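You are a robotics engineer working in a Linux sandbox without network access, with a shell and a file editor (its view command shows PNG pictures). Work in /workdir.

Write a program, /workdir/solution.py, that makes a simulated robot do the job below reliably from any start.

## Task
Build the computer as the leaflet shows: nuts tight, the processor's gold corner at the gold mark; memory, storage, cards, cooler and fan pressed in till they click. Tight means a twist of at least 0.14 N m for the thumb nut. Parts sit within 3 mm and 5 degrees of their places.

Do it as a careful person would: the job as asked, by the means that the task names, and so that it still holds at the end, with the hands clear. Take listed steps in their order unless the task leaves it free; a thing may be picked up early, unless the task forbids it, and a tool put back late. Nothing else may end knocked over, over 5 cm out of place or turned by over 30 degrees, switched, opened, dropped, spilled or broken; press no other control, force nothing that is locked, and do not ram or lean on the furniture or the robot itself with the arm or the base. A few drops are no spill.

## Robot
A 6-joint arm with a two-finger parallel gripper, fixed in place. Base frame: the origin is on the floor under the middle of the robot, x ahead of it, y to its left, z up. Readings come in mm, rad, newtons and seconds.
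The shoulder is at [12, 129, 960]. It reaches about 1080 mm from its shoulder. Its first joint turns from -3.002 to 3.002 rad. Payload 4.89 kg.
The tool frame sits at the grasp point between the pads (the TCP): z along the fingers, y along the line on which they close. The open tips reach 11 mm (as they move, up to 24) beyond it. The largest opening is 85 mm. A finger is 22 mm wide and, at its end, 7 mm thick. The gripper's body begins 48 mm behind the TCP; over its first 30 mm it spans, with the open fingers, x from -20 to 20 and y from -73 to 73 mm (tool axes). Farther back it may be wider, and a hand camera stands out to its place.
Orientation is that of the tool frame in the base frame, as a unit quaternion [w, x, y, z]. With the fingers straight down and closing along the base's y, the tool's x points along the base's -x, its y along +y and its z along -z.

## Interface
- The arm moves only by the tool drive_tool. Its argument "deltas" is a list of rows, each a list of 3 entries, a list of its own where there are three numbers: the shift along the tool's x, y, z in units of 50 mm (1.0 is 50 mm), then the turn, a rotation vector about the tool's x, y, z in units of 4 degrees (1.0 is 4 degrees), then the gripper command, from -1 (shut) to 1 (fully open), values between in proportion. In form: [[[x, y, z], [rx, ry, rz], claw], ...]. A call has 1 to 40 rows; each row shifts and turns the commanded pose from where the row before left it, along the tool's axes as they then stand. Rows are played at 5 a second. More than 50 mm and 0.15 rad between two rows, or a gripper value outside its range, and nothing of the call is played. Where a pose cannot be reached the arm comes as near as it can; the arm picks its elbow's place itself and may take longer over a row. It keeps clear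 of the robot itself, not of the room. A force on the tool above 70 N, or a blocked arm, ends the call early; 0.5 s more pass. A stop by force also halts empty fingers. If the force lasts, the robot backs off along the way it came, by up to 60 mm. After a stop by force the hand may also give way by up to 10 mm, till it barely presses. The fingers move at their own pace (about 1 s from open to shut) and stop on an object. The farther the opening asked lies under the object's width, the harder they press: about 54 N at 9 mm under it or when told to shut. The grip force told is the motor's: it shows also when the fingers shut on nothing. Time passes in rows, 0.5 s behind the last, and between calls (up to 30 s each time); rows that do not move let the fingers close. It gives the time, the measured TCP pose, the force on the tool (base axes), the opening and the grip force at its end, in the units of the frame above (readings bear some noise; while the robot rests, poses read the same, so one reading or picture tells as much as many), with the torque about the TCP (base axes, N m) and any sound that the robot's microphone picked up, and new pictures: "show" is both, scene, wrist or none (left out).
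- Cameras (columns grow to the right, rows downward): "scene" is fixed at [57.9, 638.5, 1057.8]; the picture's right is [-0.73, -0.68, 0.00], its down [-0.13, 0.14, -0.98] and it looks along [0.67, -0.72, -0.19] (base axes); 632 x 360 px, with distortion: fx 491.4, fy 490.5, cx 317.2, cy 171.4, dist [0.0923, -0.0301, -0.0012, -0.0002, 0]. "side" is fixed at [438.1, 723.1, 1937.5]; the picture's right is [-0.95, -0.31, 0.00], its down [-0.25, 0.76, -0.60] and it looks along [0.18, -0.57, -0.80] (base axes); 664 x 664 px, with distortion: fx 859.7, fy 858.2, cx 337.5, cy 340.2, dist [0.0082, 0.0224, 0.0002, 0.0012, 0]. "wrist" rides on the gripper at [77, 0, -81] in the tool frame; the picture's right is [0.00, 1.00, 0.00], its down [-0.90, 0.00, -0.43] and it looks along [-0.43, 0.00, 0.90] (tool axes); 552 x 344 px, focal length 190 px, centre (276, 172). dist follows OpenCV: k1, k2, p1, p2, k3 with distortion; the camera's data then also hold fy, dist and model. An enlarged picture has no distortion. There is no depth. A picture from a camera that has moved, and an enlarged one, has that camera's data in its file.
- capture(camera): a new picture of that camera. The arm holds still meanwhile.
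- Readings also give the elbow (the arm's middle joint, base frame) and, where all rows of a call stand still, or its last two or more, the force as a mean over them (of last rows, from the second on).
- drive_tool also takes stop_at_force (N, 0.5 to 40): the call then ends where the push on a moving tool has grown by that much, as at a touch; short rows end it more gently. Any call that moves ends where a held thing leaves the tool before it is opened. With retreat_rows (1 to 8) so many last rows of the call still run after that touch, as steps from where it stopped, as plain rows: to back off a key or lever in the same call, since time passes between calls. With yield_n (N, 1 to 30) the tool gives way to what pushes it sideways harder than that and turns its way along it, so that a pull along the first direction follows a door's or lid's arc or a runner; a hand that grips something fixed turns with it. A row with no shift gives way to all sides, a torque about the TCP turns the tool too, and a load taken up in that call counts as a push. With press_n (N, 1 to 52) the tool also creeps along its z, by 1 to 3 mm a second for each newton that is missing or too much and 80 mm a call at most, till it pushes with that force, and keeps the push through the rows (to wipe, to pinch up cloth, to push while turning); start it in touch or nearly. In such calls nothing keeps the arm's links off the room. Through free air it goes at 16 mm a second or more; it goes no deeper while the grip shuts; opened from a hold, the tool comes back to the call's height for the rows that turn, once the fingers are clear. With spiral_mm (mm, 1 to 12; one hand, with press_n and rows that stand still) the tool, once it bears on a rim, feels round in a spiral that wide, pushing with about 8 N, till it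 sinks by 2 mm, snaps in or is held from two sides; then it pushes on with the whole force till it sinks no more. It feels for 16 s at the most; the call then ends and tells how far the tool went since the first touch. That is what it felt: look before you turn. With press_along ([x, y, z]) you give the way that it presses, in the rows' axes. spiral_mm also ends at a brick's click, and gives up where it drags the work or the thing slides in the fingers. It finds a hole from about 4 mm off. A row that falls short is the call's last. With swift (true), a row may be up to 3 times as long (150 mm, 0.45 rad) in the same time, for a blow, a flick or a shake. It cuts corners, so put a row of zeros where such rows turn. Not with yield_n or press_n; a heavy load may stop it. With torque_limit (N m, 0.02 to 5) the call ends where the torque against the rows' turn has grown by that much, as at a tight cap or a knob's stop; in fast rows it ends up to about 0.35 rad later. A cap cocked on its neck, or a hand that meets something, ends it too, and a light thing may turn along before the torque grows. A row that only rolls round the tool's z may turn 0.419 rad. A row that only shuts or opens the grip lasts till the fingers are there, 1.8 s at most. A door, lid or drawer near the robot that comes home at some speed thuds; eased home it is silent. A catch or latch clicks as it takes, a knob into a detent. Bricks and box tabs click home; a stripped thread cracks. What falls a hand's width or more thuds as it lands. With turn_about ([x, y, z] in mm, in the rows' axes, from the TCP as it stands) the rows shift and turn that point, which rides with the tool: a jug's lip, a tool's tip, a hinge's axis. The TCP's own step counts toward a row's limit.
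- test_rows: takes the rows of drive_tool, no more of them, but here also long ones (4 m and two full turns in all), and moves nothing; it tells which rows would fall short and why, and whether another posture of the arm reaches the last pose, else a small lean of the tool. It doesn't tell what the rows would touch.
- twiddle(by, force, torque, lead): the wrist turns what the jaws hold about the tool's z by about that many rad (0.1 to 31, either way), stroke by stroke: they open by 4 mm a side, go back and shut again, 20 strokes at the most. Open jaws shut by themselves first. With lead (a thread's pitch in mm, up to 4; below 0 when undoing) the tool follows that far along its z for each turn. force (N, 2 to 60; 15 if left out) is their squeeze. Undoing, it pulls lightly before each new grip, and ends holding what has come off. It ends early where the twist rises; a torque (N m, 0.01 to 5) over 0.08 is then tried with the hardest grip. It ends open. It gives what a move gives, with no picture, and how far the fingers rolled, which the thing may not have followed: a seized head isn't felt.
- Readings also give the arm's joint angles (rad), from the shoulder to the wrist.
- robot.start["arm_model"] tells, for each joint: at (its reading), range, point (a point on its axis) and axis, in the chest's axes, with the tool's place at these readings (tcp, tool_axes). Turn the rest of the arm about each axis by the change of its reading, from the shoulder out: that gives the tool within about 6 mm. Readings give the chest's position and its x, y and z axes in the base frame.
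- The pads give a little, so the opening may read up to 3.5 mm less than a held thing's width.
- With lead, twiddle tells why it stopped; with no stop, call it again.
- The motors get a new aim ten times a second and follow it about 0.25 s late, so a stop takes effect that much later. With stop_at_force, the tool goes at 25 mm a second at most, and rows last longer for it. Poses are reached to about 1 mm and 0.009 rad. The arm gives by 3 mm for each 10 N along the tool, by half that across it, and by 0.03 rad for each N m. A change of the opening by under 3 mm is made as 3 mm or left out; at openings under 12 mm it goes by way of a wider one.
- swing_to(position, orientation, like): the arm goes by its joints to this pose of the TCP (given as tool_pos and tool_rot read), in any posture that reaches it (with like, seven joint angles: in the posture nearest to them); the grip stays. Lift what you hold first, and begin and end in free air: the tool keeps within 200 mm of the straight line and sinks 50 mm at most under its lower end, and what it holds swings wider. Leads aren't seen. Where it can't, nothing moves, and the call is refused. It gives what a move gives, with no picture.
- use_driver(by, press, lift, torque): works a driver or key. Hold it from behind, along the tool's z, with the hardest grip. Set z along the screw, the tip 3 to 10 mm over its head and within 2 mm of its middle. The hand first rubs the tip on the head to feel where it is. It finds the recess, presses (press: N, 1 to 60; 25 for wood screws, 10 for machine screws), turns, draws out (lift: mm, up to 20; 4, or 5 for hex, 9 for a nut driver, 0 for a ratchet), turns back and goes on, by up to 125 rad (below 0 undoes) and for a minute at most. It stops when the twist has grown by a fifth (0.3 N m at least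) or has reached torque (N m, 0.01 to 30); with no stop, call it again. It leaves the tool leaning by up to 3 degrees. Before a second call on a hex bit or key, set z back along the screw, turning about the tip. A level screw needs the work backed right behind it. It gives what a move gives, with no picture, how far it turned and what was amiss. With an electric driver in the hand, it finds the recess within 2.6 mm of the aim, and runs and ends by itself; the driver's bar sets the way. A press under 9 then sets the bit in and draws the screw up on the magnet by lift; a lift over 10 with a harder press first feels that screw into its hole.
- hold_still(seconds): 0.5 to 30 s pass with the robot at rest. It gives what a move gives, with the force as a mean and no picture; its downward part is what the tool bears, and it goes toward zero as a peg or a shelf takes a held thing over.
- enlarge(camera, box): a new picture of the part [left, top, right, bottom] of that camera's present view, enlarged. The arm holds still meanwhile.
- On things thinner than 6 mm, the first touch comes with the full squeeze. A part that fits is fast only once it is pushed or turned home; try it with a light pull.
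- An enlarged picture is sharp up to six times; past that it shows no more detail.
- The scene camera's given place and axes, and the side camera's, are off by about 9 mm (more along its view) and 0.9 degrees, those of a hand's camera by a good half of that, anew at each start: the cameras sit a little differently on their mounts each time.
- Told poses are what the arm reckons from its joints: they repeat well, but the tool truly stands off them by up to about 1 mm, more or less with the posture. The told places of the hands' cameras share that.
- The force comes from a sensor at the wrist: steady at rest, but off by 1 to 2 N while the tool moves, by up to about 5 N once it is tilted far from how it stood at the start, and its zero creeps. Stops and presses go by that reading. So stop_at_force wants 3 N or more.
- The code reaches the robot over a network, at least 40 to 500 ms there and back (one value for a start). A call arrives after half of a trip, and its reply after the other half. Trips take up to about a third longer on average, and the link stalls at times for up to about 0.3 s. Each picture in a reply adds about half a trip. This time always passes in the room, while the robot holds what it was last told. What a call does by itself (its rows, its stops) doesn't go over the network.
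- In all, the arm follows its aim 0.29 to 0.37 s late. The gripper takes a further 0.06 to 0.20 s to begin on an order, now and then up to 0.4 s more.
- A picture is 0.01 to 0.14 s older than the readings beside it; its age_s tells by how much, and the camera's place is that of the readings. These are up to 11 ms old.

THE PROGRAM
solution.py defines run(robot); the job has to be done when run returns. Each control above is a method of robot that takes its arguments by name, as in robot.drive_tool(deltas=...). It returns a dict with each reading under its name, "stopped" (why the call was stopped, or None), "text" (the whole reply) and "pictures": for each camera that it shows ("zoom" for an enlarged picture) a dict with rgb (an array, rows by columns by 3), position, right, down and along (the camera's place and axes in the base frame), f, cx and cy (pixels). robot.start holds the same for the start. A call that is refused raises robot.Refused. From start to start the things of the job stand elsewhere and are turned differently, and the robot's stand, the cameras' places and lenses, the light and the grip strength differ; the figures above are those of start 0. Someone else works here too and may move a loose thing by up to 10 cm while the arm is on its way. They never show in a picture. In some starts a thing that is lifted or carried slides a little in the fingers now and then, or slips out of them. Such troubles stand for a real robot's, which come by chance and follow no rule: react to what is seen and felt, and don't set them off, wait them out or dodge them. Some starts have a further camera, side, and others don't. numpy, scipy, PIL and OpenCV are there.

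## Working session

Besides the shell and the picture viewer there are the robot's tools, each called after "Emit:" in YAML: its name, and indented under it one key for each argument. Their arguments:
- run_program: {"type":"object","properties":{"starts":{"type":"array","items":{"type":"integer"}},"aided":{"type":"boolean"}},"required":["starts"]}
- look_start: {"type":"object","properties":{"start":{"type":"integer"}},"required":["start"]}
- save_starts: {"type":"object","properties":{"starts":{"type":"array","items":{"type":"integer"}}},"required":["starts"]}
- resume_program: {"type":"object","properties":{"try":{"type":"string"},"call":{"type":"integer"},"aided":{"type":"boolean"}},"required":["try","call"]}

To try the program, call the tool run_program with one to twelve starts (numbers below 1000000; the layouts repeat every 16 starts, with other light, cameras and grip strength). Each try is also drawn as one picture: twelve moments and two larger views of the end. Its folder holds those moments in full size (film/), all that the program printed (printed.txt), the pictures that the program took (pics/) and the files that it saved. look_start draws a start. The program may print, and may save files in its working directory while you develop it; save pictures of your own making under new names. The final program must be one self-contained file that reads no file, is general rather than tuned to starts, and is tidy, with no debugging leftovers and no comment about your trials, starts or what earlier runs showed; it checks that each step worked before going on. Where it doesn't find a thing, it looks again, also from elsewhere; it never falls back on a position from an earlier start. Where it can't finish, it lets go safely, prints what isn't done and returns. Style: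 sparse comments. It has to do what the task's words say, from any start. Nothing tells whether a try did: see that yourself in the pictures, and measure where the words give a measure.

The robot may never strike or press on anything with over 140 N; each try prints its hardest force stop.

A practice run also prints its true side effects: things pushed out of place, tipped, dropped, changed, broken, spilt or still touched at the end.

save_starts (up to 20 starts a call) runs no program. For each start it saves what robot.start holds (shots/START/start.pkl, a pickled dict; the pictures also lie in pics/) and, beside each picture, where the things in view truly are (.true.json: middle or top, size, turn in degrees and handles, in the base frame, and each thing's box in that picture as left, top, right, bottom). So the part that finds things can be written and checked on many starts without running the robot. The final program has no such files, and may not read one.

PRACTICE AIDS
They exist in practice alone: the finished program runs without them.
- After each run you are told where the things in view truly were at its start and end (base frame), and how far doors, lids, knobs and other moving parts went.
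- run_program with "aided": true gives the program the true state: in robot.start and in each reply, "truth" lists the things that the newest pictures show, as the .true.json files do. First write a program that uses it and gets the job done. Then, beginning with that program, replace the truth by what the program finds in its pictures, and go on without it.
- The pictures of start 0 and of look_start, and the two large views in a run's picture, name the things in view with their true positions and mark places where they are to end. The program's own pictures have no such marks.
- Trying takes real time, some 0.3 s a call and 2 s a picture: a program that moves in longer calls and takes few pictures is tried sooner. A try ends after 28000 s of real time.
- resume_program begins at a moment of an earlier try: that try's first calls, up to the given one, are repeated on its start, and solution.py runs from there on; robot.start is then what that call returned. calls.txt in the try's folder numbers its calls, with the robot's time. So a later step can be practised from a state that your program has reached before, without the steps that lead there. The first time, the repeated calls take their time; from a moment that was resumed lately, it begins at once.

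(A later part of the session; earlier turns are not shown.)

Emit:
run_program:
  starts: [296,297,298,299,300,301,303,304,306,308,309,310]

```text
start 296: the program ran to its end; ended at 1173 s after 568 calls; force stops 0; side effects: none; picture: runs/034_start296/film.png
truly, at the start (base frame, mm): mainboard middle [824.0, 144.0, 756.0], turned 176.0 degrees; spacer middle [563.0, -167.0, 747.0], turned -69.0 degrees; spacer middle [542.0, -131.0, 747.0], turned 96.0 degrees; spacer middle [624.0, 138.0, 747.0], turned 40.0 degrees; spacer middle [553.0, -357.0, 747.0], turned -95.0 degrees; processor middle [552.0, 25.0, 754.0], turned -90.0 degrees; power supply middle [624.0, -494.0, 781.0], turned -169.0 degrees; drive middle [775.0, -555.0, 778.0], turned 0.0 degrees; thumb nut middle [530.0, -207.0, 747.0], turned 0.0 degrees; thumb nut middle [523.0, -264.0, 747.0], turned 166.0 degrees; thumb nut middle [490.0, -323.0, 747.0], turned -108.0 degrees; thumb nut middle [527.0, -466.0, 747.0], turned 1.0 degrees; storage module middle [561.0, -633.0, 747.0], turned 149.0 degrees; memory stick middle [689.0, -515.0, 761.0], turned 0.0 degrees; memory stick middle [729.0, -515.0, 761.0], turned 0.0 degrees; cooler middle [545.0, 254.0, 782.0], turned 122.0 degrees
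truly, at the end (base frame, mm): mainboard middle [722.0, -156.0, 780.0], turned -90.0 degrees; spacer middle [628.0, -254.0, 757.0], turned -64.0 degrees; spacer middle [627.0, -56.0, 757.0], turned 110.0 degrees; spacer middle [816.0, -55.0, 757.0], turned 22.0 degrees; spacer middle [816.0, -253.0, 757.0], turned -74.0 degrees; processor middle [757.0, -135.0, 771.0], turned -90.0 degrees; power supply middle [722.0, -307.0, 791.0], turned -90.0 degrees; drive middle [722.0, -363.0, 785.0], turned 90.0 degrees; thumb nut middle [627.0, -56.0, 773.0], turned 132.0 degrees; thumb nut middle [628.0, -254.0, 773.0], turned -53.0 degrees; thumb nut middle [816.0, -254.0, 773.0], turned 58.0 degrees; thumb nut middle [815.0, -56.0, 773.0], turned -171.0 degrees; storage module middle [691.0, -131.0, 773.0], turned 90.0 degrees; memory stick middle [748.0, -206.0, 784.0], turned 90.0 degrees; memory stick middle [748.0, -231.0, 784.0], turned 90.0 degrees; cooler middle [757.0, -139.0, 827.0], turned -90.0 degrees
nut 1: 6.3 turns, tight with 0.32 N m
nut 2: 6.3 turns, tight with 0.28 N m
nut 3: 6.3 turns, tight with 0.31 N m
nut 4: 6.3 turns, tight with 0.32 N m
All parts are in place.

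start 297: the program ran to its end; ended at 1360 s after 565 calls; force stops 0; side effects: none; picture: runs/034_start297/film.png
truly, at the start (base frame, mm): mainboard middle [859.0, 116.0, 756.0], turned 11.0 degrees; spacer middle [581.0, -52.0, 747.0], turned 68.0 degrees; spacer middle [623.0, -345.0, 747.0], turned 46.0 degrees; spacer middle [683.0, 109.0, 747.0], turned -27.0 degrees; spacer middle [639.0, -401.0, 747.0], turned -62.0 degrees; processor middle [652.0, 25.0, 754.0], turned -90.0 degrees; power supply middle [707.0, -530.0, 781.0], turned 0.0 degrees; drive middle [875.0, -555.0, 778.0], turned 0.0 degrees; thumb nut middle [629.0, -143.0, 747.0], turned -173.0 degrees; thumb nut middle [594.0, -249.0, 747.0], turned -174.0 degrees; thumb nut middle [639.0, -270.0, 747.0], turned -128.0 degrees; thumb nut middle [679.0, -327.0, 747.0], turned 152.0 degrees; storage module middle [630.0, -566.0, 747.0], turned -79.0 degrees; memory stick middle [789.0, -515.0, 761.0], turned 0.0 degrees; memory stick middle [829.0, -515.0, 761.0], turned 0.0 degrees; cooler middle [662.0, 199.0, 793.0], turned -84.0 degrees
truly, at the end (base frame, mm): mainboard middle [819.0, -154.0, 780.0], turned -90.0 degrees; spacer middle [725.0, -56.0, 757.0], turned 87.0 degrees; spacer middle [727.0, -254.0, 757.0], turned 65.0 degrees; spacer middle [913.0, -54.0, 757.0], turned -47.0 degrees; spacer middle [915.0, -252.0, 757.0], turned -41.0 degrees; processor middle [854.0, -133.0, 771.0], turned -90.0 degrees; power supply middle [822.0, -307.0, 791.0], turned 91.0 degrees; drive middle [822.0, -362.0, 785.0], turned 90.0 degrees; thumb nut middle [725.0, -56.0, 773.0], turned -23.0 degrees; thumb nut middle [913.0, -54.0, 773.0], turned -19.0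 degrees; thumb nut middle [915.0, -252.0, 773.0], turned -14.0 degrees; thumb nut middle [727.0, -254.0, 773.0], turned -86.0 degrees; storage module middle [788.0, -129.0, 773.0], turned -89.0 degrees; memory stick middle [846.0, -204.0, 784.0], turned 90.0 degrees; memory stick middle [846.0, -229.0, 784.0], turned 91.0 degrees; cooler middle [854.0, -137.0, 827.0], turned -90.0 degrees
nut 1: 6.3 turns, tight with 0.38 N m
nut 2: 6.3 turns, tight with 0.35 N m
nut 3: 6.3 turns, tight with 0.32 N m
nut 4: 6.3 turns, tight with 0.32 N m
All parts are in place.

start 298: the program ran to its end; ended at 1344 s after 632 calls; force stops 0; side effects: none; picture: runs/034_start298/film.png
truly, at the start (base frame, mm): mainboard middle [760.0, 324.0, 756.0], turned 101.0 degrees; spacer middle [482.0, 328.0, 747.0], turned 73.0 degrees; spacer middle [549.0, -58.0, 747.0], turned 31.0 degrees; spacer middle [510.0, -350.0, 747.0], turned 158.0 degrees; spacer middle [564.0, 45.0, 747.0], turned 25.0 degrees; processor middle [552.0, 175.0, 754.0], turned -90.0 degrees; power supply middle [606.0, -382.0, 781.0], turned -3.0 degrees; drive middle [775.0, -405.0, 778.0], turned 0.0 degrees; thumb nut middle [547.0, -180.0, 747.0], turned -179.0 degrees; thumb nut middle [505.0, -60.0, 747.0], turned -81.0 degrees; thumb nut middle [556.0, -115.0, 747.0], turned -116.0 degrees; thumb nut middle [616.0, -262.0, 747.0], turned 152.0 degrees; storage module middle [518.0, -452.0, 747.0], turned 76.0 degrees; memory stick middle [689.0, -365.0, 761.0], turned 0.0 degrees; memory stick middle [729.0, -365.0, 761.0], turned 0.0 degrees; cooler middle [564.0, 369.0, 782.0], turned -166.0 degrees
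truly, at the end (base frame, mm): mainboard middle [720.0, -4.0, 780.0], turned -90.0 degrees; spacer middle [814.0, 95.0, 757.0], turned 42.0 degrees; spacer middle [626.0, -103.0, 757.0], turned 21.0 degrees; spacer middle [815.0, -103.0, 757.0], turned -164.0 degrees; spacer middle [626.0, 95.0, 757.0], turned 17.0 degrees; processor middle [755.0, 16.0, 771.0], turned -90.0 degrees; power supply middle [721.0, -157.0, 791.0], turned 90.0 degrees; drive middle [721.0, -212.0, 785.0], turned 90.0 degrees; thumb nut middle [814.0, 95.0, 773.0], turned 172.0 degrees; thumb nut middle [626.0, 95.0, 773.0], turned 78.0 degrees; thumb nut middle [627.0, -103.0, 773.0], turned 23.0 degrees; thumb nut middle [815.0, -103.0, 773.0], turned -27.0 degrees; storage module middle [690.0, 21.0, 773.0], turned 90.0 degrees; memory stick middle [746.0, -54.0, 784.0], turned 90.0 degrees; memory stick middle [746.0, -79.0, 784.0], turned 90.0 degrees; cooler middle [756.0, 12.0, 827.0], turned -90.0 degrees
nut 1: 6.3 turns, tight with 0.29 N m
nut 2: 6.3 turns, tight with 0.29 N m
nut 3: 6.3 turns, tight with 0.40 N m
nut 4: it is not on its stud
nut 4: 6.3 turns, tight with 0.32 N m
All parts are in place.

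start 299: the program ran to its end; ended at 1239 s after 594 calls; force stops 0; side effects: none; picture: runs/034_start299/film.png
truly, at the start (base frame, mm): mainboard middle [846.0, 139.0, 756.0], turned -89.0 degrees; spacer middle [550.0, -95.0, 747.0], turned -166.0 degrees; spacer middle [503.0, -106.0, 747.0], turned -56.0 degrees; spacer middle [539.0, -458.0, 747.0], turned 163.0 degrees; spacer middle [496.0, -412.0, 747.0], turned 101.0 degrees; processor middle [552.0, 25.0, 754.0], turned -90.0 degrees; power supply middle [615.0, -476.0, 781.0], turned -1.0 degrees; drive middle [775.0, -555.0, 778.0], turned 0.0 degrees; thumb nut middle [536.0, -179.0, 747.0], turned 106.0 degrees; thumb nut middle [564.0, -266.0, 747.0], turned -126.0 degrees; thumb nut middle [503.0, -271.0, 747.0], turned 147.0 degrees; thumb nut middle [578.0, -369.0, 747.0], turned 98.0 degrees; storage module middle [534.0, -622.0, 747.0], turned 52.0 degrees; memory stick middle [689.0, -515.0, 761.0], turned 0.0 degrees; memory stick middle [729.0, -515.0, 761.0], turned 0.0 degrees; cooler middle [659.0, 185.0, 782.0], turned 156.0 degrees
truly, at the end (base frame, mm): mainboard middle [722.0, -155.0, 780.0], turned -90.0 degrees; spacer middle [628.0, -57.0, 757.0], turned -142.0 degrees; spacer middle [628.0, -254.0, 757.0], turned -49.0 degrees; spacer middle [815.0, -254.0, 757.0], turned 165.0 degrees; spacer middle [815.0, -57.0, 757.0], turned 150.0 degrees; processor middle [757.0, -135.0, 771.0], turned -90.0 degrees; power supply middle [722.0, -308.0, 791.0], turned 90.0 degrees; drive middle [722.0, -363.0, 785.0], turned 90.0 degrees; thumb nut middle [628.0, -56.0, 773.0], turned -117.0 degrees; thumb nut middle [628.0, -254.0, 773.0], turned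 21.0 degrees; thumb nut middle [816.0, -56.0, 773.0], turned -53.0 degrees; thumb nut middle [816.0, -254.0, 773.0], turned -120.0 degrees; storage module middle [691.0, -130.0, 773.0], turned 90.0 degrees; memory stick middle [748.0, -205.0, 784.0], turned 90.0 degrees; memory stick middle [748.0, -230.0, 784.0], turned 90.0 degrees; cooler middle [757.0, -139.0, 827.0], turned -90.0 degrees
nut 1: 6.3 turns, tight with 0.40 N m
nut 2: 6.3 turns, tight with 0.35 N m
nut 3: 6.3 turns, tight with 0.31 N m
nut 4: 6.3 turns, tight with 0.40 N m
All parts are in place.

start 300: the program ran to its end; ended at 1276 s after 558 calls; force stops 0; side effects: none; picture: runs/034_start300/film.png
truly, at the start (base frame, mm): mainboard middle [738.0, -246.0, 756.0], turned 50.0 degrees; spacer middle [461.0, -165.0, 747.0], turned -10.0 degrees; spacer middle [370.0, -332.0, 747.0], turned 128.0 degrees; spacer middle [299.0, -600.0, 747.0], turned 167.0 degrees; spacer middle [268.0, -383.0, 747.0], turned 68.0 degrees; processor middle [514.0, -196.0, 754.0], turned -135.0 degrees; power supply middle [115.0, -607.0, 781.0], turned -42.0 degrees; drive middle [262.0, -764.0, 778.0], turned -45.0 degrees; thumb nut middle [299.0, -416.0, 747.0], turned 16.0 degrees; thumb nut middle [237.0, -502.0, 747.0], turned 113.0 degrees; thumb nut middle [229.0, -452.0, 747.0], turned -138.0 degrees; thumb nut middle [219.0, -548.0, 747.0], turned 9.0 degrees; storage module middle [208.0, -821.0, 747.0], turned 139.0 degrees; memory stick middle [229.0, -674.0, 761.0], turned -45.0 degrees; memory stick middle [257.0, -702.0, 761.0], turned -45.0 degrees; cooler middle [662.0, -44.0, 782.0], turned 155.0 degrees
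truly, at the end (base frame, mm): mainboard middle [507.0, -443.0, 780.0], turned -135.0 degrees; spacer middle [644.0, -439.0, 757.0], turned -17.0 degrees; spacer middle [510.0, -307.0, 757.0], turned 135.0 degrees; spacer middle [503.0, -579.0, 757.0], turned -119.0 degrees; spacer middle [370.0, -446.0, 757.0], turned 68.0 degrees; processor middle [546.0, -453.0, 771.0], turned -135.0 degrees; power supply middle [400.0, -552.0, 791.0], turned 45.0 degrees; drive middle [361.0, -591.0, 785.0], turned 45.0 degrees; thumb nut middle [510.0, -306.0, 773.0], turned 177.0 degrees; thumb nut middle [504.0, -579.0, 773.0], turned -82.0 degrees; thumb nut middle [371.0, -447.0, 773.0], turned 15.0 degrees; thumb nut middle [644.0, -439.0, 773.0], turned -133.0 degrees; storage module middle [503.0, -403.0, 773.0], turned 45.0 degrees; memory stick middle [490.0, -497.0, 784.0], turned 45.0 degrees; memory stick middle [472.0, -514.0, 784.0], turned 45.0 degrees; cooler middle [543.0, -456.0, 827.0], turned -135.0 degrees
nut 1: 6.3 turns, tight with 0.32 N m
nut 2: 6.3 turns, tight with 0.31 N m
nut 3: 6.3 turns, tight with 0.29 N m
nut 4: 6.3 turns, tight with 0.35 N m
All parts are in place.

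start 301: the program ran to its end; ended at 1848 s after 727 calls; force stops 0; side effects: none; picture: runs/034_start301/film.png
truly, at the start (base frame, mm): mainboard middle [924.0, 149.0, 756.0], turned -95.0 degrees; spacer middle [837.0, 338.0, 747.0], turned -152.0 degrees; spacer middle [661.0, 23.0, 747.0], turned 68.0 degrees; spacer middle [653.0, -390.0, 747.0], turned 37.0 degrees; spacer middle [721.0, 14.0, 747.0], turned -35.0 degrees; processor middle [702.0, 75.0, 754.0], turned -90.0 degrees; power supply middle [756.0, -489.0, 781.0], turned 3.0 degrees; drive middle [925.0, -505.0, 778.0], turned 0.0 degrees; thumb nut middle [706.0, -169.0, 747.0], turned 115.0 degrees; thumb nut middle [728.0, -364.0, 747.0], turned 85.0 degrees; thumb nut middle [705.0, -236.0, 747.0], turned -136.0 degrees; thumb nut middle [646.0, -305.0, 747.0], turned -98.0 degrees; storage module middle [685.0, -499.0, 747.0], turned -73.0 degrees; memory stick middle [839.0, -465.0, 761.0], turned 0.0 degrees; memory stick middle [879.0, -465.0, 761.0], turned 0.0 degrees; cooler middle [685.0, 314.0, 782.0], turned 171.0 degrees
truly, at the end (base frame, mm): mainboard middle [870.0, -106.0, 780.0], turned -90.0 degrees; spacer middle [964.0, -7.0, 757.0], turned -168.0 degrees; spacer middle [963.0, -204.0, 757.0], turned 51.0 degrees; spacer middle [776.0, -204.0, 757.0], turned 43.0 degrees; spacer middle [776.0, -7.0, 757.0], turned -31.0 degrees; processor middle [905.0, -86.0, 771.0], turned -90.0 degrees; power supply middle [870.0, -258.0, 791.0], turned 90.0 degrees; drive middle [870.0, -313.0, 785.0], turned 90.0 degrees; thumb nut middle [776.0, -6.0, 773.0], turned -97.0 degrees; thumb nut middle [964.0, -204.0, 773.0], turned 163.0 degrees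; thumb nut middle [776.0, -204.0, 773.0], turned 1.0 degrees; thumb nut middle [964.0, -6.0, 773.0], turned 68.0 degrees; storage module middle [839.0, -81.0, 773.0], turned -90.0 degrees; memory stick middle [896.0, -156.0, 784.0], turned 90.0 degrees; memory stick middle [896.0, -181.0, 784.0], turned 90.0 degrees; cooler middle [905.0, -89.0, 827.0], turned -91.0 degrees
spacer 2: it slipped from the fingers
nut 1: 6.3 turns, tight with 0.30 N m
nut 2: 6.3 turns, tight with 0.32 N m
nut 3: 6.3 turns, tight with 0.22 N m
nut 4: 6.9 turns, tight with 0.35 N m
processor: it slipped from the fingers
fan: it slipped from the fingers
graphics card: it is stuck in the rack
All parts are in place.

start 303: the program ran to its end; ended at 1459 s after 729 calls; force stops 0; side effects: none; picture: runs/034_start303/film.png
truly, at the start (base frame, mm): mainboard middle [833.0, 211.0, 756.0], turned -86.0 degrees; spacer middle [618.0, 60.0, 747.0], turned -176.0 degrees; spacer middle [586.0, 168.0, 747.0], turned 136.0 degrees; spacer middle [632.0, 104.0, 747.0], turned -87.0 degrees; spacer middle [678.0, 39.0, 747.0], turned -164.0 degrees; processor middle [552.0, 75.0, 754.0], turned -90.0 degrees; power supply middle [605.0, -561.0, 781.0], turned 6.0 degrees; drive middle [775.0, -505.0, 778.0], turned 0.0 degrees; thumb nut middle [557.0, -87.0, 747.0], turned -124.0 degrees; thumb nut middle [548.0, -297.0, 747.0], turned -88.0 degrees; thumb nut middle [564.0, -346.0, 747.0], turned 39.0 degrees; thumb nut middle [518.0, -350.0, 747.0], turned -7.0 degrees; storage module middle [581.0, -419.0, 747.0], turned -136.0 degrees; memory stick middle [689.0, -465.0, 761.0], turned 0.0 degrees; memory stick middle [729.0, -465.0, 761.0], turned 0.0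 degrees; cooler middle [520.0, 308.0, 782.0], turned -11.0 degrees
truly, at the end (base frame, mm): mainboard middle [723.0, -105.0, 780.0], turned -90.0 degrees; spacer middle [628.0, -204.0, 757.0], turned 155.0 degrees; spacer middle [816.0, -6.0, 757.0], turned 124.0 degrees; spacer middle [816.0, -204.0, 757.0], turned -113.0 degrees; spacer middle [628.0, -6.0, 757.0], turned -110.0 degrees; processor middle [757.0, -85.0, 771.0], turned -90.0 degrees; power supply middle [723.0, -258.0, 791.0], turned 90.0 degrees; drive middle [722.0, -313.0, 785.0], turned 90.0 degrees; thumb nut middle [628.0, -6.0, 773.0], turned 24.0 degrees; thumb nut middle [628.0, -204.0, 773.0], turned 53.0 degrees; thumb nut middle [816.0, -204.0, 773.0], turned -164.0 degrees; thumb nut middle [816.0, -6.0, 773.0], turned 180.0 degrees; storage module middle [692.0, -80.0, 773.0], turned -90.0 degrees; memory stick middle [748.0, -155.0, 784.0], turned 90.0 degrees; memory stick middle [748.0, -180.0, 784.0], turned 90.0 degrees; cooler middle [758.0, -88.0, 827.0], turned -90.0 degrees
nut 1: 6.3 turns, tight with 0.33 N m
nut 2: 6.3 turns, tight with 0.35 N m
nut 3: 6.3 turns, tight with 0.25 N m
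nut 4: 6.3 turns, tight with 0.28 N m
network card: it would not go in
All parts are in place.

start 304: the program ran to its end; ended at 1189 s after 557 calls; force stops 0; side effects: none; picture: runs/034_start304/film.png
truly, at the start (base frame, mm): mainboard middle [851.0, 225.0, 756.0], turned -84.0 degrees; spacer middle [683.0, 170.0, 747.0], turned 102.0 degrees; spacer middle [683.0, 39.0, 747.0], turned -178.0 degrees; spacer middle [617.0, -120.0, 747.0], turned -132.0 degrees; spacer middle [641.0, -188.0, 747.0], turned 131.0 degrees; processor middle [652.0, 125.0, 754.0], turned -90.0 degrees; power supply middle [701.0, -425.0, 781.0], turned 13.0 degrees; drive middle [875.0, -455.0, 778.0], turned 0.0 degrees; thumb nut middle [665.0, -42.0, 747.0], turned -45.0 degrees; thumb nut middle [674.0, -130.0, 747.0], turned 15.0 degrees; thumb nut middle [657.0, -231.0, 747.0], turned -87.0 degrees; thumb nut middle [612.0, -261.0, 747.0], turned -29.0 degrees; storage module middle [609.0, -459.0, 747.0], turned -92.0 degrees; memory stick middle [789.0, -415.0, 761.0], turned 0.0 degrees; memory stick middle [829.0, -415.0, 761.0], turned 0.0 degrees; cooler middle [653.0, 321.0, 782.0], turned -112.0 degrees
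truly, at the end (base frame, mm): mainboard middle [822.0, -54.0, 780.0], turned -90.0 degrees; spacer middle [915.0, 45.0, 757.0], turned 65.0 degrees; spacer middle [727.0, 44.0, 757.0], turned -176.0 degrees; spacer middle [916.0, -153.0, 757.0], turned -115.0 degrees; spacer middle [728.0, -154.0, 757.0], turned 130.0 degrees; processor middle [857.0, -34.0, 771.0], turned -90.0 degrees; power supply middle [822.0, -208.0, 791.0], turned 90.0 degrees; drive middle [822.0, -263.0, 785.0], turned 90.0 degrees; thumb nut middle [727.0, 44.0, 773.0], turned 96.0 degrees; thumb nut middle [728.0, -154.0, 773.0], turned 149.0 degrees; thumb nut middle [916.0, -154.0, 773.0], turned 62.0 degrees; thumb nut middle [915.0, 44.0, 773.0], turned 134.0 degrees; storage module middle [791.0, -29.0, 773.0], turned -90.0 degrees; memory stick middle [848.0, -104.0, 784.0], turned 90.0 degrees; memory stick middle [849.0, -129.0, 784.0], turned 90.0 degrees; cooler middle [857.0, -37.0, 827.0], turned -90.0 degrees
nut 1: 6.3 turns, tight with 0.34 N m
nut 2: 6.3 turns, tight with 0.33 N m
nut 3: 6.3 turns, tight with 0.29 N m
nut 4: 6.3 turns, tight with 0.30 N m
All parts are in place.

start 306: the program ran to its end; ended at 1809 s after 827 calls; force stops 0; side effects: none; picture: runs/034_start306/film.png
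truly, at the start (base frame, mm): mainboard middle [887.0, 130.0, 756.0], turned -91.0 degrees; spacer middle [728.0, -35.0, 747.0], turned 127.0 degrees; spacer middle [654.0, -155.0, 747.0], turned 111.0 degrees; spacer middle [780.0, -430.0, 747.0], turned -91.0 degrees; spacer middle [725.0, -87.0, 747.0], turned -125.0 degrees; processor middle [702.0, 25.0, 754.0], turned -90.0 degrees; power supply middle [767.0, -541.0, 781.0], turned 22.0 degrees; drive middle [925.0, -555.0, 778.0], turned 0.0 degrees; thumb nut middle [730.0, -367.0, 747.0], turned -3.0 degrees; thumb nut middle [709.0, -171.0, 747.0], turned 168.0 degrees; thumb nut middle [704.0, -295.0, 747.0], turned 114.0 degrees; thumb nut middle [730.0, -430.0, 747.0], turned -87.0 degrees; storage module middle [670.0, -594.0, 747.0], turned -51.0 degrees; memory stick middle [839.0, -515.0, 761.0], turned 0.0 degrees; memory stick middle [879.0, -515.0, 761.0], turned 0.0 degrees; cooler middle [687.0, 196.0, 782.0], turned 99.0 degrees
truly, at the end (base frame, mm): mainboard middle [871.0, -156.0, 780.0], turned -90.0 degrees; spacer middle [778.0, -57.0, 757.0], turned 132.0 degrees; spacer middle [777.0, -255.0, 757.0], turned 106.0 degrees; spacer middle [965.0, -254.0, 757.0], turned -45.0 degrees; spacer middle [966.0, -57.0, 757.0], turned -115.0 degrees; processor middle [906.0, -136.0, 771.0], turned -90.0 degrees; power supply middle [871.0, -309.0, 791.0], turned 90.0 degrees; drive middle [872.0, -364.0, 785.0], turned 90.0 degrees; thumb nut middle [966.0, -254.0, 773.0], turned 78.0 degrees; thumb nut middle [778.0, -57.0, 773.0], turned -34.0 degrees; thumb nut middle [778.0, -255.0, 773.0], turned -97.0 degrees; thumb nut middle [966.0, -56.0, 773.0], turned 80.0 degrees; storage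 module middle [840.0, -131.0, 773.0], turned -90.0 degrees; memory stick middle [897.0, -206.0, 784.0], turned 90.0 degrees; memory stick middle [897.0, -231.0, 784.0], turned 90.0 degrees; cooler middle [906.0, -140.0, 827.0], turned -90.0 degrees
spacer 4: it slipped from the fingers
nut 1: 6.3 turns, tight with 0.27 N m
nut 2: 6.3 turns, tight with 0.35 N m
nut 3: 6.3 turns, tight with 0.29 N m
nut 4: 6.1 turns, tight with 0.30 N m
cooler: it slipped from the fingers
fan: the arm was stopped on its way
All parts are in place.

start 308: the program ran to its end; ended at 1168 s after 596 calls; force stops 0; side effects: none; picture: runs/034_start308/film.png
truly, at the start (base frame, mm): mainboard middle [917.0, 259.0, 756.0], turned -93.0 degrees; spacer middle [668.0, 33.0, 747.0], turned -122.0 degrees; spacer middle [1018.0, 26.0, 747.0], turned -126.0 degrees; spacer middle [752.0, -268.0, 747.0], turned 91.0 degrees; spacer middle [707.0, 117.0, 747.0], turned 154.0 degrees; processor middle [702.0, 175.0, 754.0], turned -90.0 degrees; power supply middle [779.0, -369.0, 781.0], turned 3.0 degrees; drive middle [925.0, -405.0, 778.0], turned 0.0 degrees; thumb nut middle [678.0, -20.0, 747.0], turned 154.0 degrees; thumb nut middle [725.0, -100.0, 747.0], turned -153.0 degrees; thumb nut middle [708.0, -219.0, 747.0], turned 134.0 degrees; thumb nut middle [640.0, -188.0, 747.0], turned 179.0 degrees; storage module middle [697.0, -374.0, 747.0], turned -74.0 degrees; memory stick middle [839.0, -365.0, 761.0], turned 0.0 degrees; memory stick middle [879.0, -365.0, 761.0], turned 0.0 degrees; cooler middle [702.0, 377.0, 782.0], turned -57.0 degrees
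truly, at the end (base frame, mm): mainboard middle [872.0, -4.0, 780.0], turned -90.0 degrees; spacer middle [965.0, 94.0, 757.0], turned -125.0 degrees; spacer middle [966.0, -104.0, 757.0], turned -136.0 degrees; spacer middle [776.0, -103.0, 757.0], turned 160.0 degrees; spacer middle [777.0, 94.0, 757.0], turned 138.0 degrees; processor middle [906.0, 15.0, 771.0], turned -90.0 degrees; power supply middle [871.0, -157.0, 791.0], turned 90.0 degrees; drive middle [871.0, -212.0, 785.0], turned 90.0 degrees; thumb nut middle [777.0, 94.0, 773.0], turned -52.0 degrees; thumb nut middle [777.0, -104.0, 773.0], turned -7.0 degrees; thumb nut middle [965.0, -103.0, 773.0], turned -90.0 degrees; thumb nut middle [965.0, 95.0, 773.0], turned -23.0 degrees; storage module middle [841.0, 21.0, 773.0], turned -90.0 degrees; memory stick middle [898.0, -54.0, 784.0], turned 90.0 degrees; memory stick middle [897.0, -79.0, 784.0], turned 90.0 degrees; cooler middle [907.0, 12.0, 827.0], turned -90.0 degrees
nut 1: 6.3 turns, tight with 0.28 N m
nut 2: 6.3 turns, tight with 0.32 N m
nut 3: 6.9 turns, tight with 0.29 N m
nut 4: 6.9 turns, tight with 0.36 N m
All parts are in place.

start 309: the program ran to its end; ended at 1344 s after 601 calls; force stops 0; side effects: none; picture: runs/034_start309/film.png
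truly, at the start (base frame, mm): mainboard middle [795.0, 224.0, 756.0], turned -178.0 degrees; spacer middle [868.0, -128.0, 747.0], turned 163.0 degrees; spacer middle [527.0, -166.0, 747.0], turned -37.0 degrees; spacer middle [535.0, -66.0, 747.0], turned 18.0 degrees; spacer middle [575.0, -276.0, 747.0], turned 103.0 degrees; processor middle [552.0, 75.0, 754.0], turned -90.0 degrees; power supply middle [635.0, -432.0, 781.0], turned 0.0 degrees; drive middle [775.0, -505.0, 778.0], turned 0.0 degrees; thumb nut middle [550.0, -110.0, 747.0], turned -146.0 degrees; thumb nut middle [538.0, -208.0, 747.0], turned -114.0 degrees; thumb nut middle [546.0, -357.0, 747.0], turned 174.0 degrees; thumb nut middle [525.0, -433.0, 747.0], turned -131.0 degrees; storage module middle [557.0, -556.0, 747.0], turned 155.0 degrees; memory stick middle [689.0, -465.0, 761.0], turned 0.0 degrees; memory stick middle [729.0, -465.0, 761.0], turned 0.0 degrees; cooler middle [513.0, 170.0, 782.0], turned 96.0 degrees
truly, at the end (base frame, mm): mainboard middle [722.0, -104.0, 780.0], turned -90.0 degrees; spacer middle [815.0, -204.0, 757.0], turned 145.0 degrees; spacer middle [816.0, -6.0, 757.0], turned -11.0 degrees; spacer middle [627.0, -6.0, 757.0], turned 35.0 degrees; spacer middle [628.0, -203.0, 757.0], turned 111.0 degrees; processor middle [757.0, -84.0, 771.0], turned -90.0 degrees; power supply middle [721.0, -257.0, 791.0], turned 90.0 degrees; drive middle [722.0, -313.0, 785.0], turned 90.0 degrees; thumb nut middle [628.0, -5.0, 773.0], turned 1.0 degrees; thumb nut middle [628.0, -203.0, 773.0], turned 20.0 degrees; thumb nut middle [816.0, -203.0, 773.0], turned -32.0 degrees; thumb nut middle [816.0, -5.0, 773.0], turned 44.0 degrees; storage module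 middle [691.0, -80.0, 773.0], turned 91.0 degrees; memory stick middle [748.0, -154.0, 784.0], turned 91.0 degrees; memory stick middle [748.0, -179.0, 784.0], turned 90.0 degrees; cooler middle [757.0, -88.0, 827.0], turned -90.0 degrees
nut 1: 6.3 turns, tight with 0.32 N m
nut 2: 6.3 turns, tight with 0.33 N m
nut 3: 6.3 turns, tight with 0.28 N m
nut 4: 6.3 turns, tight with 0.33 N m
All parts are in place.

start 310: the program ran to its end; ended at 1738 s after 815 calls; force stops 3, the hardest at 70 N; side effects: none; picture: runs/034_start310/film.png
truly, at the start (base frame, mm): mainboard middle [937.0, 210.0, 756.0], turned -90.0 degrees; spacer middle [799.0, 191.0, 747.0], turned -5.0 degrees; spacer middle [698.0, 190.0, 747.0], turned 21.0 degrees; spacer middle [752.0, 65.0, 747.0], turned -132.0 degrees; spacer middle [785.0, -2.0, 747.0], turned 1.0 degrees; processor middle [752.0, 125.0, 754.0], turned -90.0 degrees; power supply middle [815.0, -406.0, 781.0], turned 11.0 degrees; drive middle [975.0, -455.0, 778.0], turned 0.0 degrees; thumb nut middle [743.0, -74.0, 747.0], turned 138.0 degrees; thumb nut middle [738.0, -138.0, 747.0], turned 52.0 degrees; thumb nut middle [779.0, -200.0, 747.0], turned -175.0 degrees; thumb nut middle [739.0, -217.0, 747.0], turned 162.0 degrees; storage module middle [723.0, -532.0, 747.0], turned 13.0 degrees; memory stick middle [889.0, -415.0, 761.0], turned 0.0 degrees; memory stick middle [929.0, -415.0, 761.0], turned 0.0 degrees; cooler middle [745.0, 275.0, 782.0], turned -177.0 degrees
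truly, at the end (base frame, mm): mainboard middle [917.0, -55.0, 780.0], turned -89.0 degrees; spacer middle [1012.0, -153.0, 757.0], turned -90.0 degrees; spacer middle [1010.0, 46.0, 757.0], turned -27.0 degrees; spacer middle [824.0, -156.0, 757.0], turned -146.0 degrees; spacer middle [820.0, 42.0, 757.0], turned 8.0 degrees; processor middle [951.0, -34.0, 771.0], turned -89.0 degrees; power supply middle [920.0, -208.0, 791.0], turned 91.0 degrees; drive middle [921.0, -263.0, 785.0], turned 91.0 degrees; thumb nut middle [821.0, 42.0, 773.0], turned -85.0 degrees; thumb nut middle [1013.0, -152.0, 773.0], turned 105.0 degrees; thumb nut middle [825.0, -156.0, 773.0], turned -39.0 degrees; thumb nut middle [1009.0, 46.0, 773.0], turned -122.0 degrees; storage module middle [885.0, -31.0, 773.0], turned 92.0 degrees; memory stick middle [944.0, -105.0, 784.0], turned 92.0 degrees; memory stick middle [944.0, -130.0, 784.0], turned 91.0 degrees; cooler middle [951.0, -38.0, 827.0], turned -89.0 degrees
nut 1: 6.3 turns, tight with 0.32 N m
nut 2: 6.3 turns, tight with 0.32 N m
nut 3: 6.2 turns, tight with 0.22 N m
nut 4: 6.3 turns, tight with 0.31 N m
All parts are in place.
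```

```bash
cd /workdir; cmp solution.py final_v1.py && echo same; ls runs/034_start310/film; python3 - <<'E'
from PIL import Image, ImageDraw
S=[296,297,298,299,300,301,303,304,306,308,309,310]
for k in (0,1):
    sheet=Image.new('RGB',(1280,1200))
    for i,s in enumerate(S[6*k:6*k+6]):
        im=Image.open('runs/034_start%d/film.png'%s).convert('RGB').crop((640,600,1280,1000)); ImageDraw.Draw(im).text((5,5),str(s),fill='red')
        sheet.paste(im,(640*(i%2),400*(i//2)))
    sheet.save('/tmp/end%d.png'%k)
E
```

```text
same
00_0s.png
01_81s.png
02_123s.png
03_195s.png
04_283s.png
05_400s.png
06_563s.png
07_782s.png
08_1023s.png
09_1268s.png
10_1500s.png
11_1738s.png
```

View /tmp/end0.png

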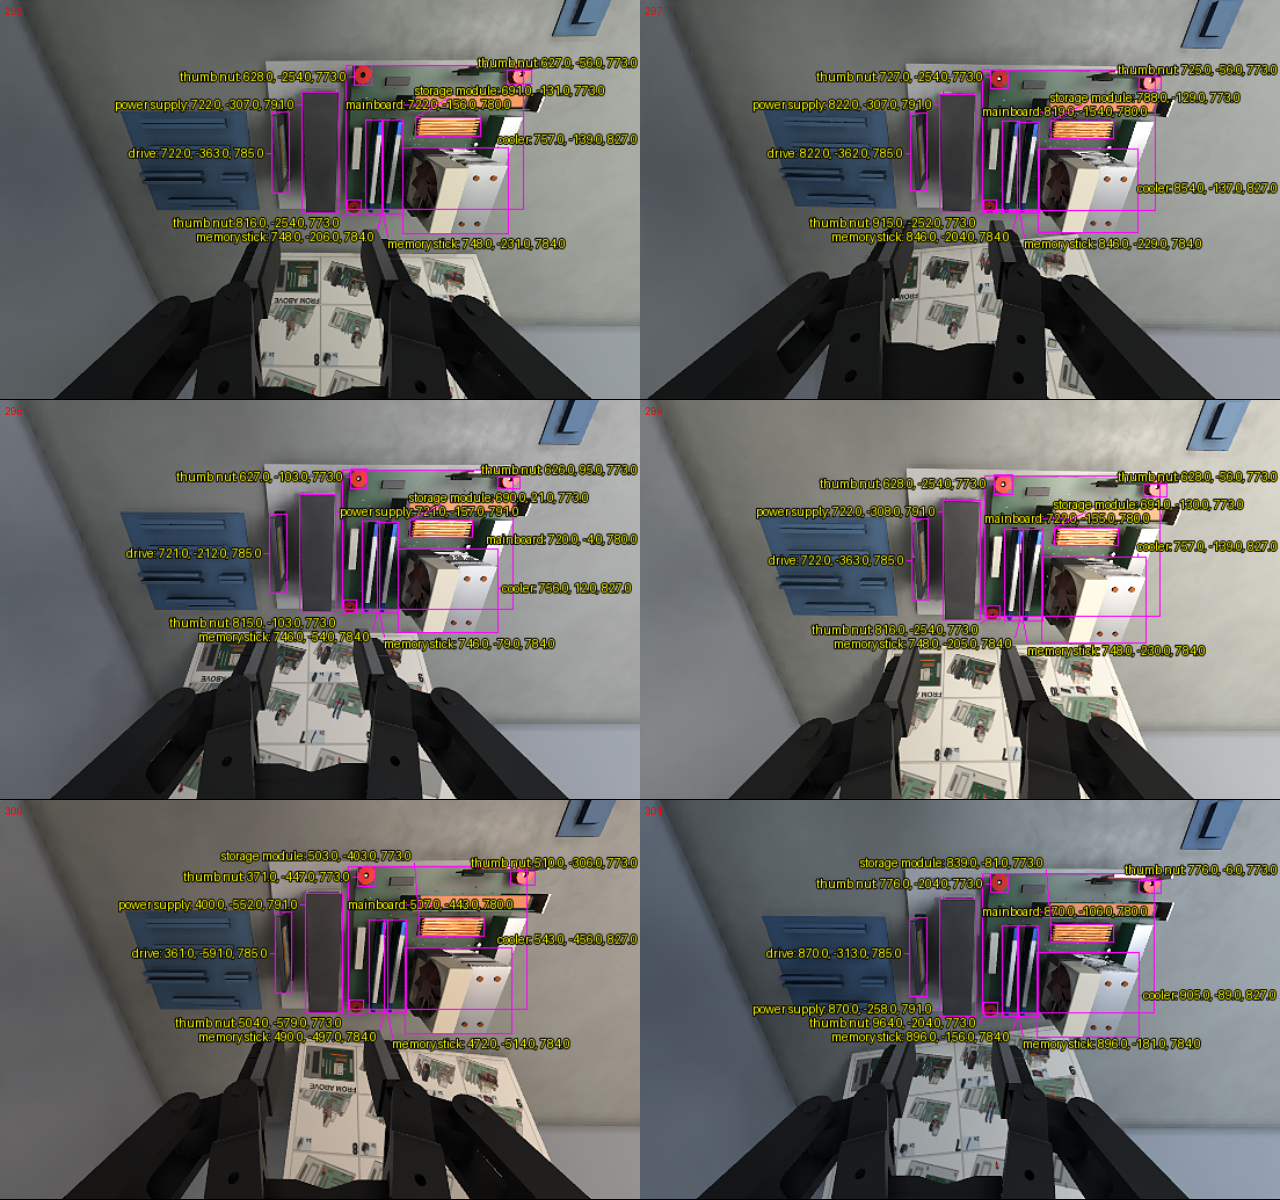

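View /tmp/end1.png

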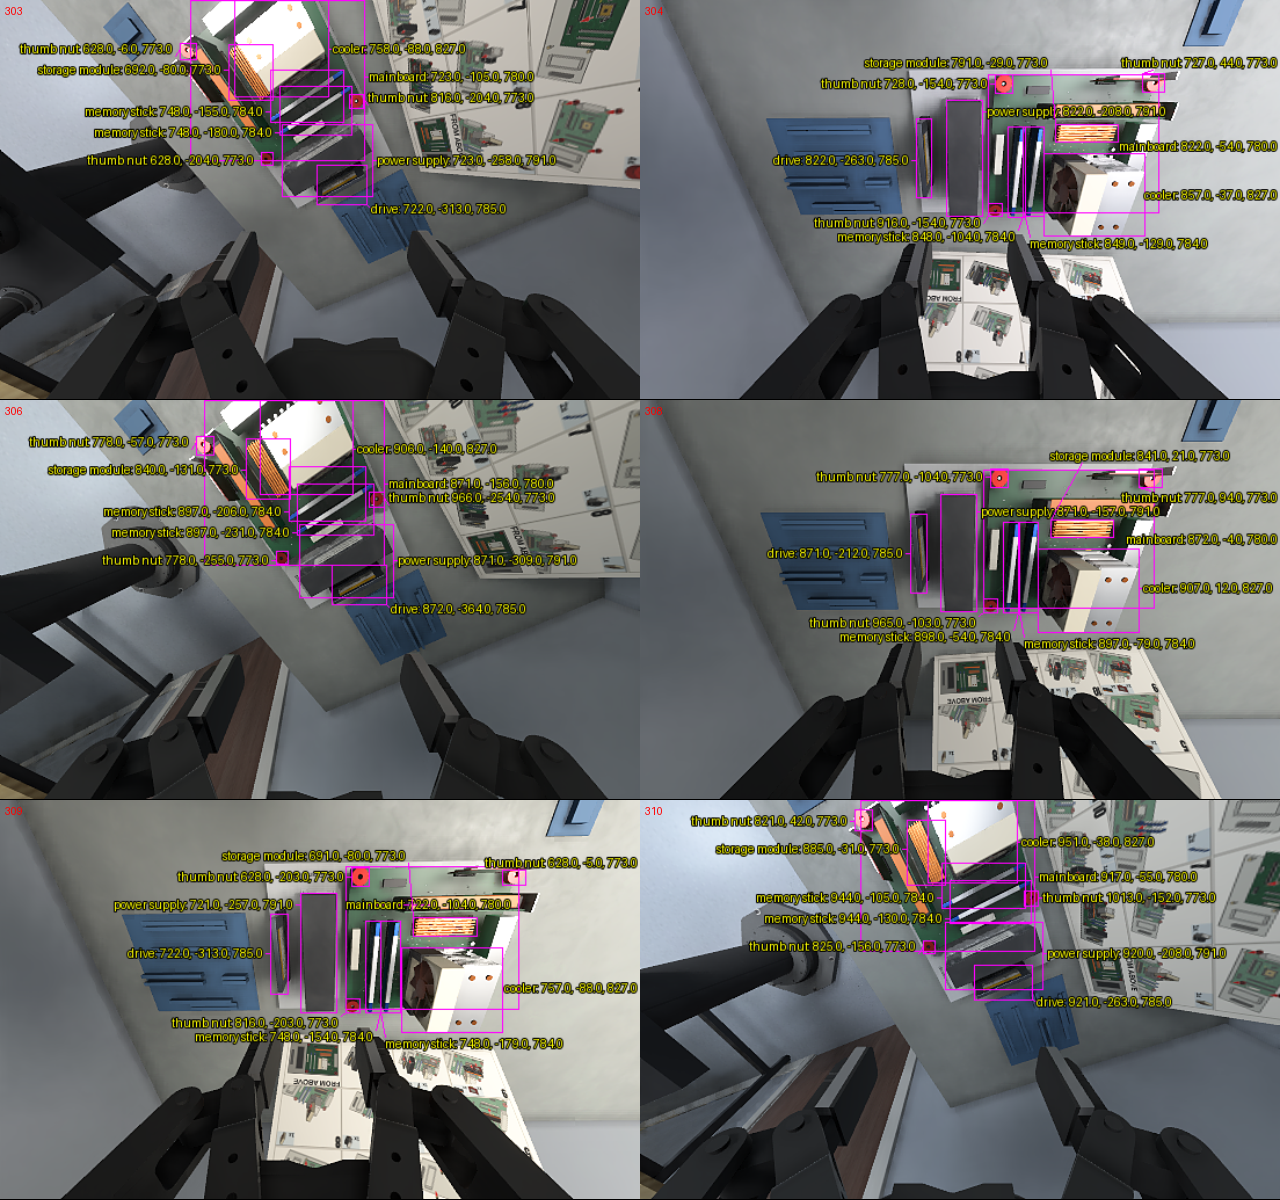

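```bash
cd /workdir && cmp solution.py final_v1.py && echo "same as tested build" && python3 -m py_compile solution.py && echo compiles && wc -l solution.py && grep -nE "\bopen\(|pickle|imread|imwrite|np\.load|np\.save|truth" solution.py | head; grep -nE "^(import|from) " solution.py
```

```text
same as tested build
compiles
2675 solution.py
2:import collections
3:import contextlib
4:import copy
5:import functools
6:import itertools
8:import cv2
9:import numpy as np
10:from scipy.spatial.transform import Rotation
```

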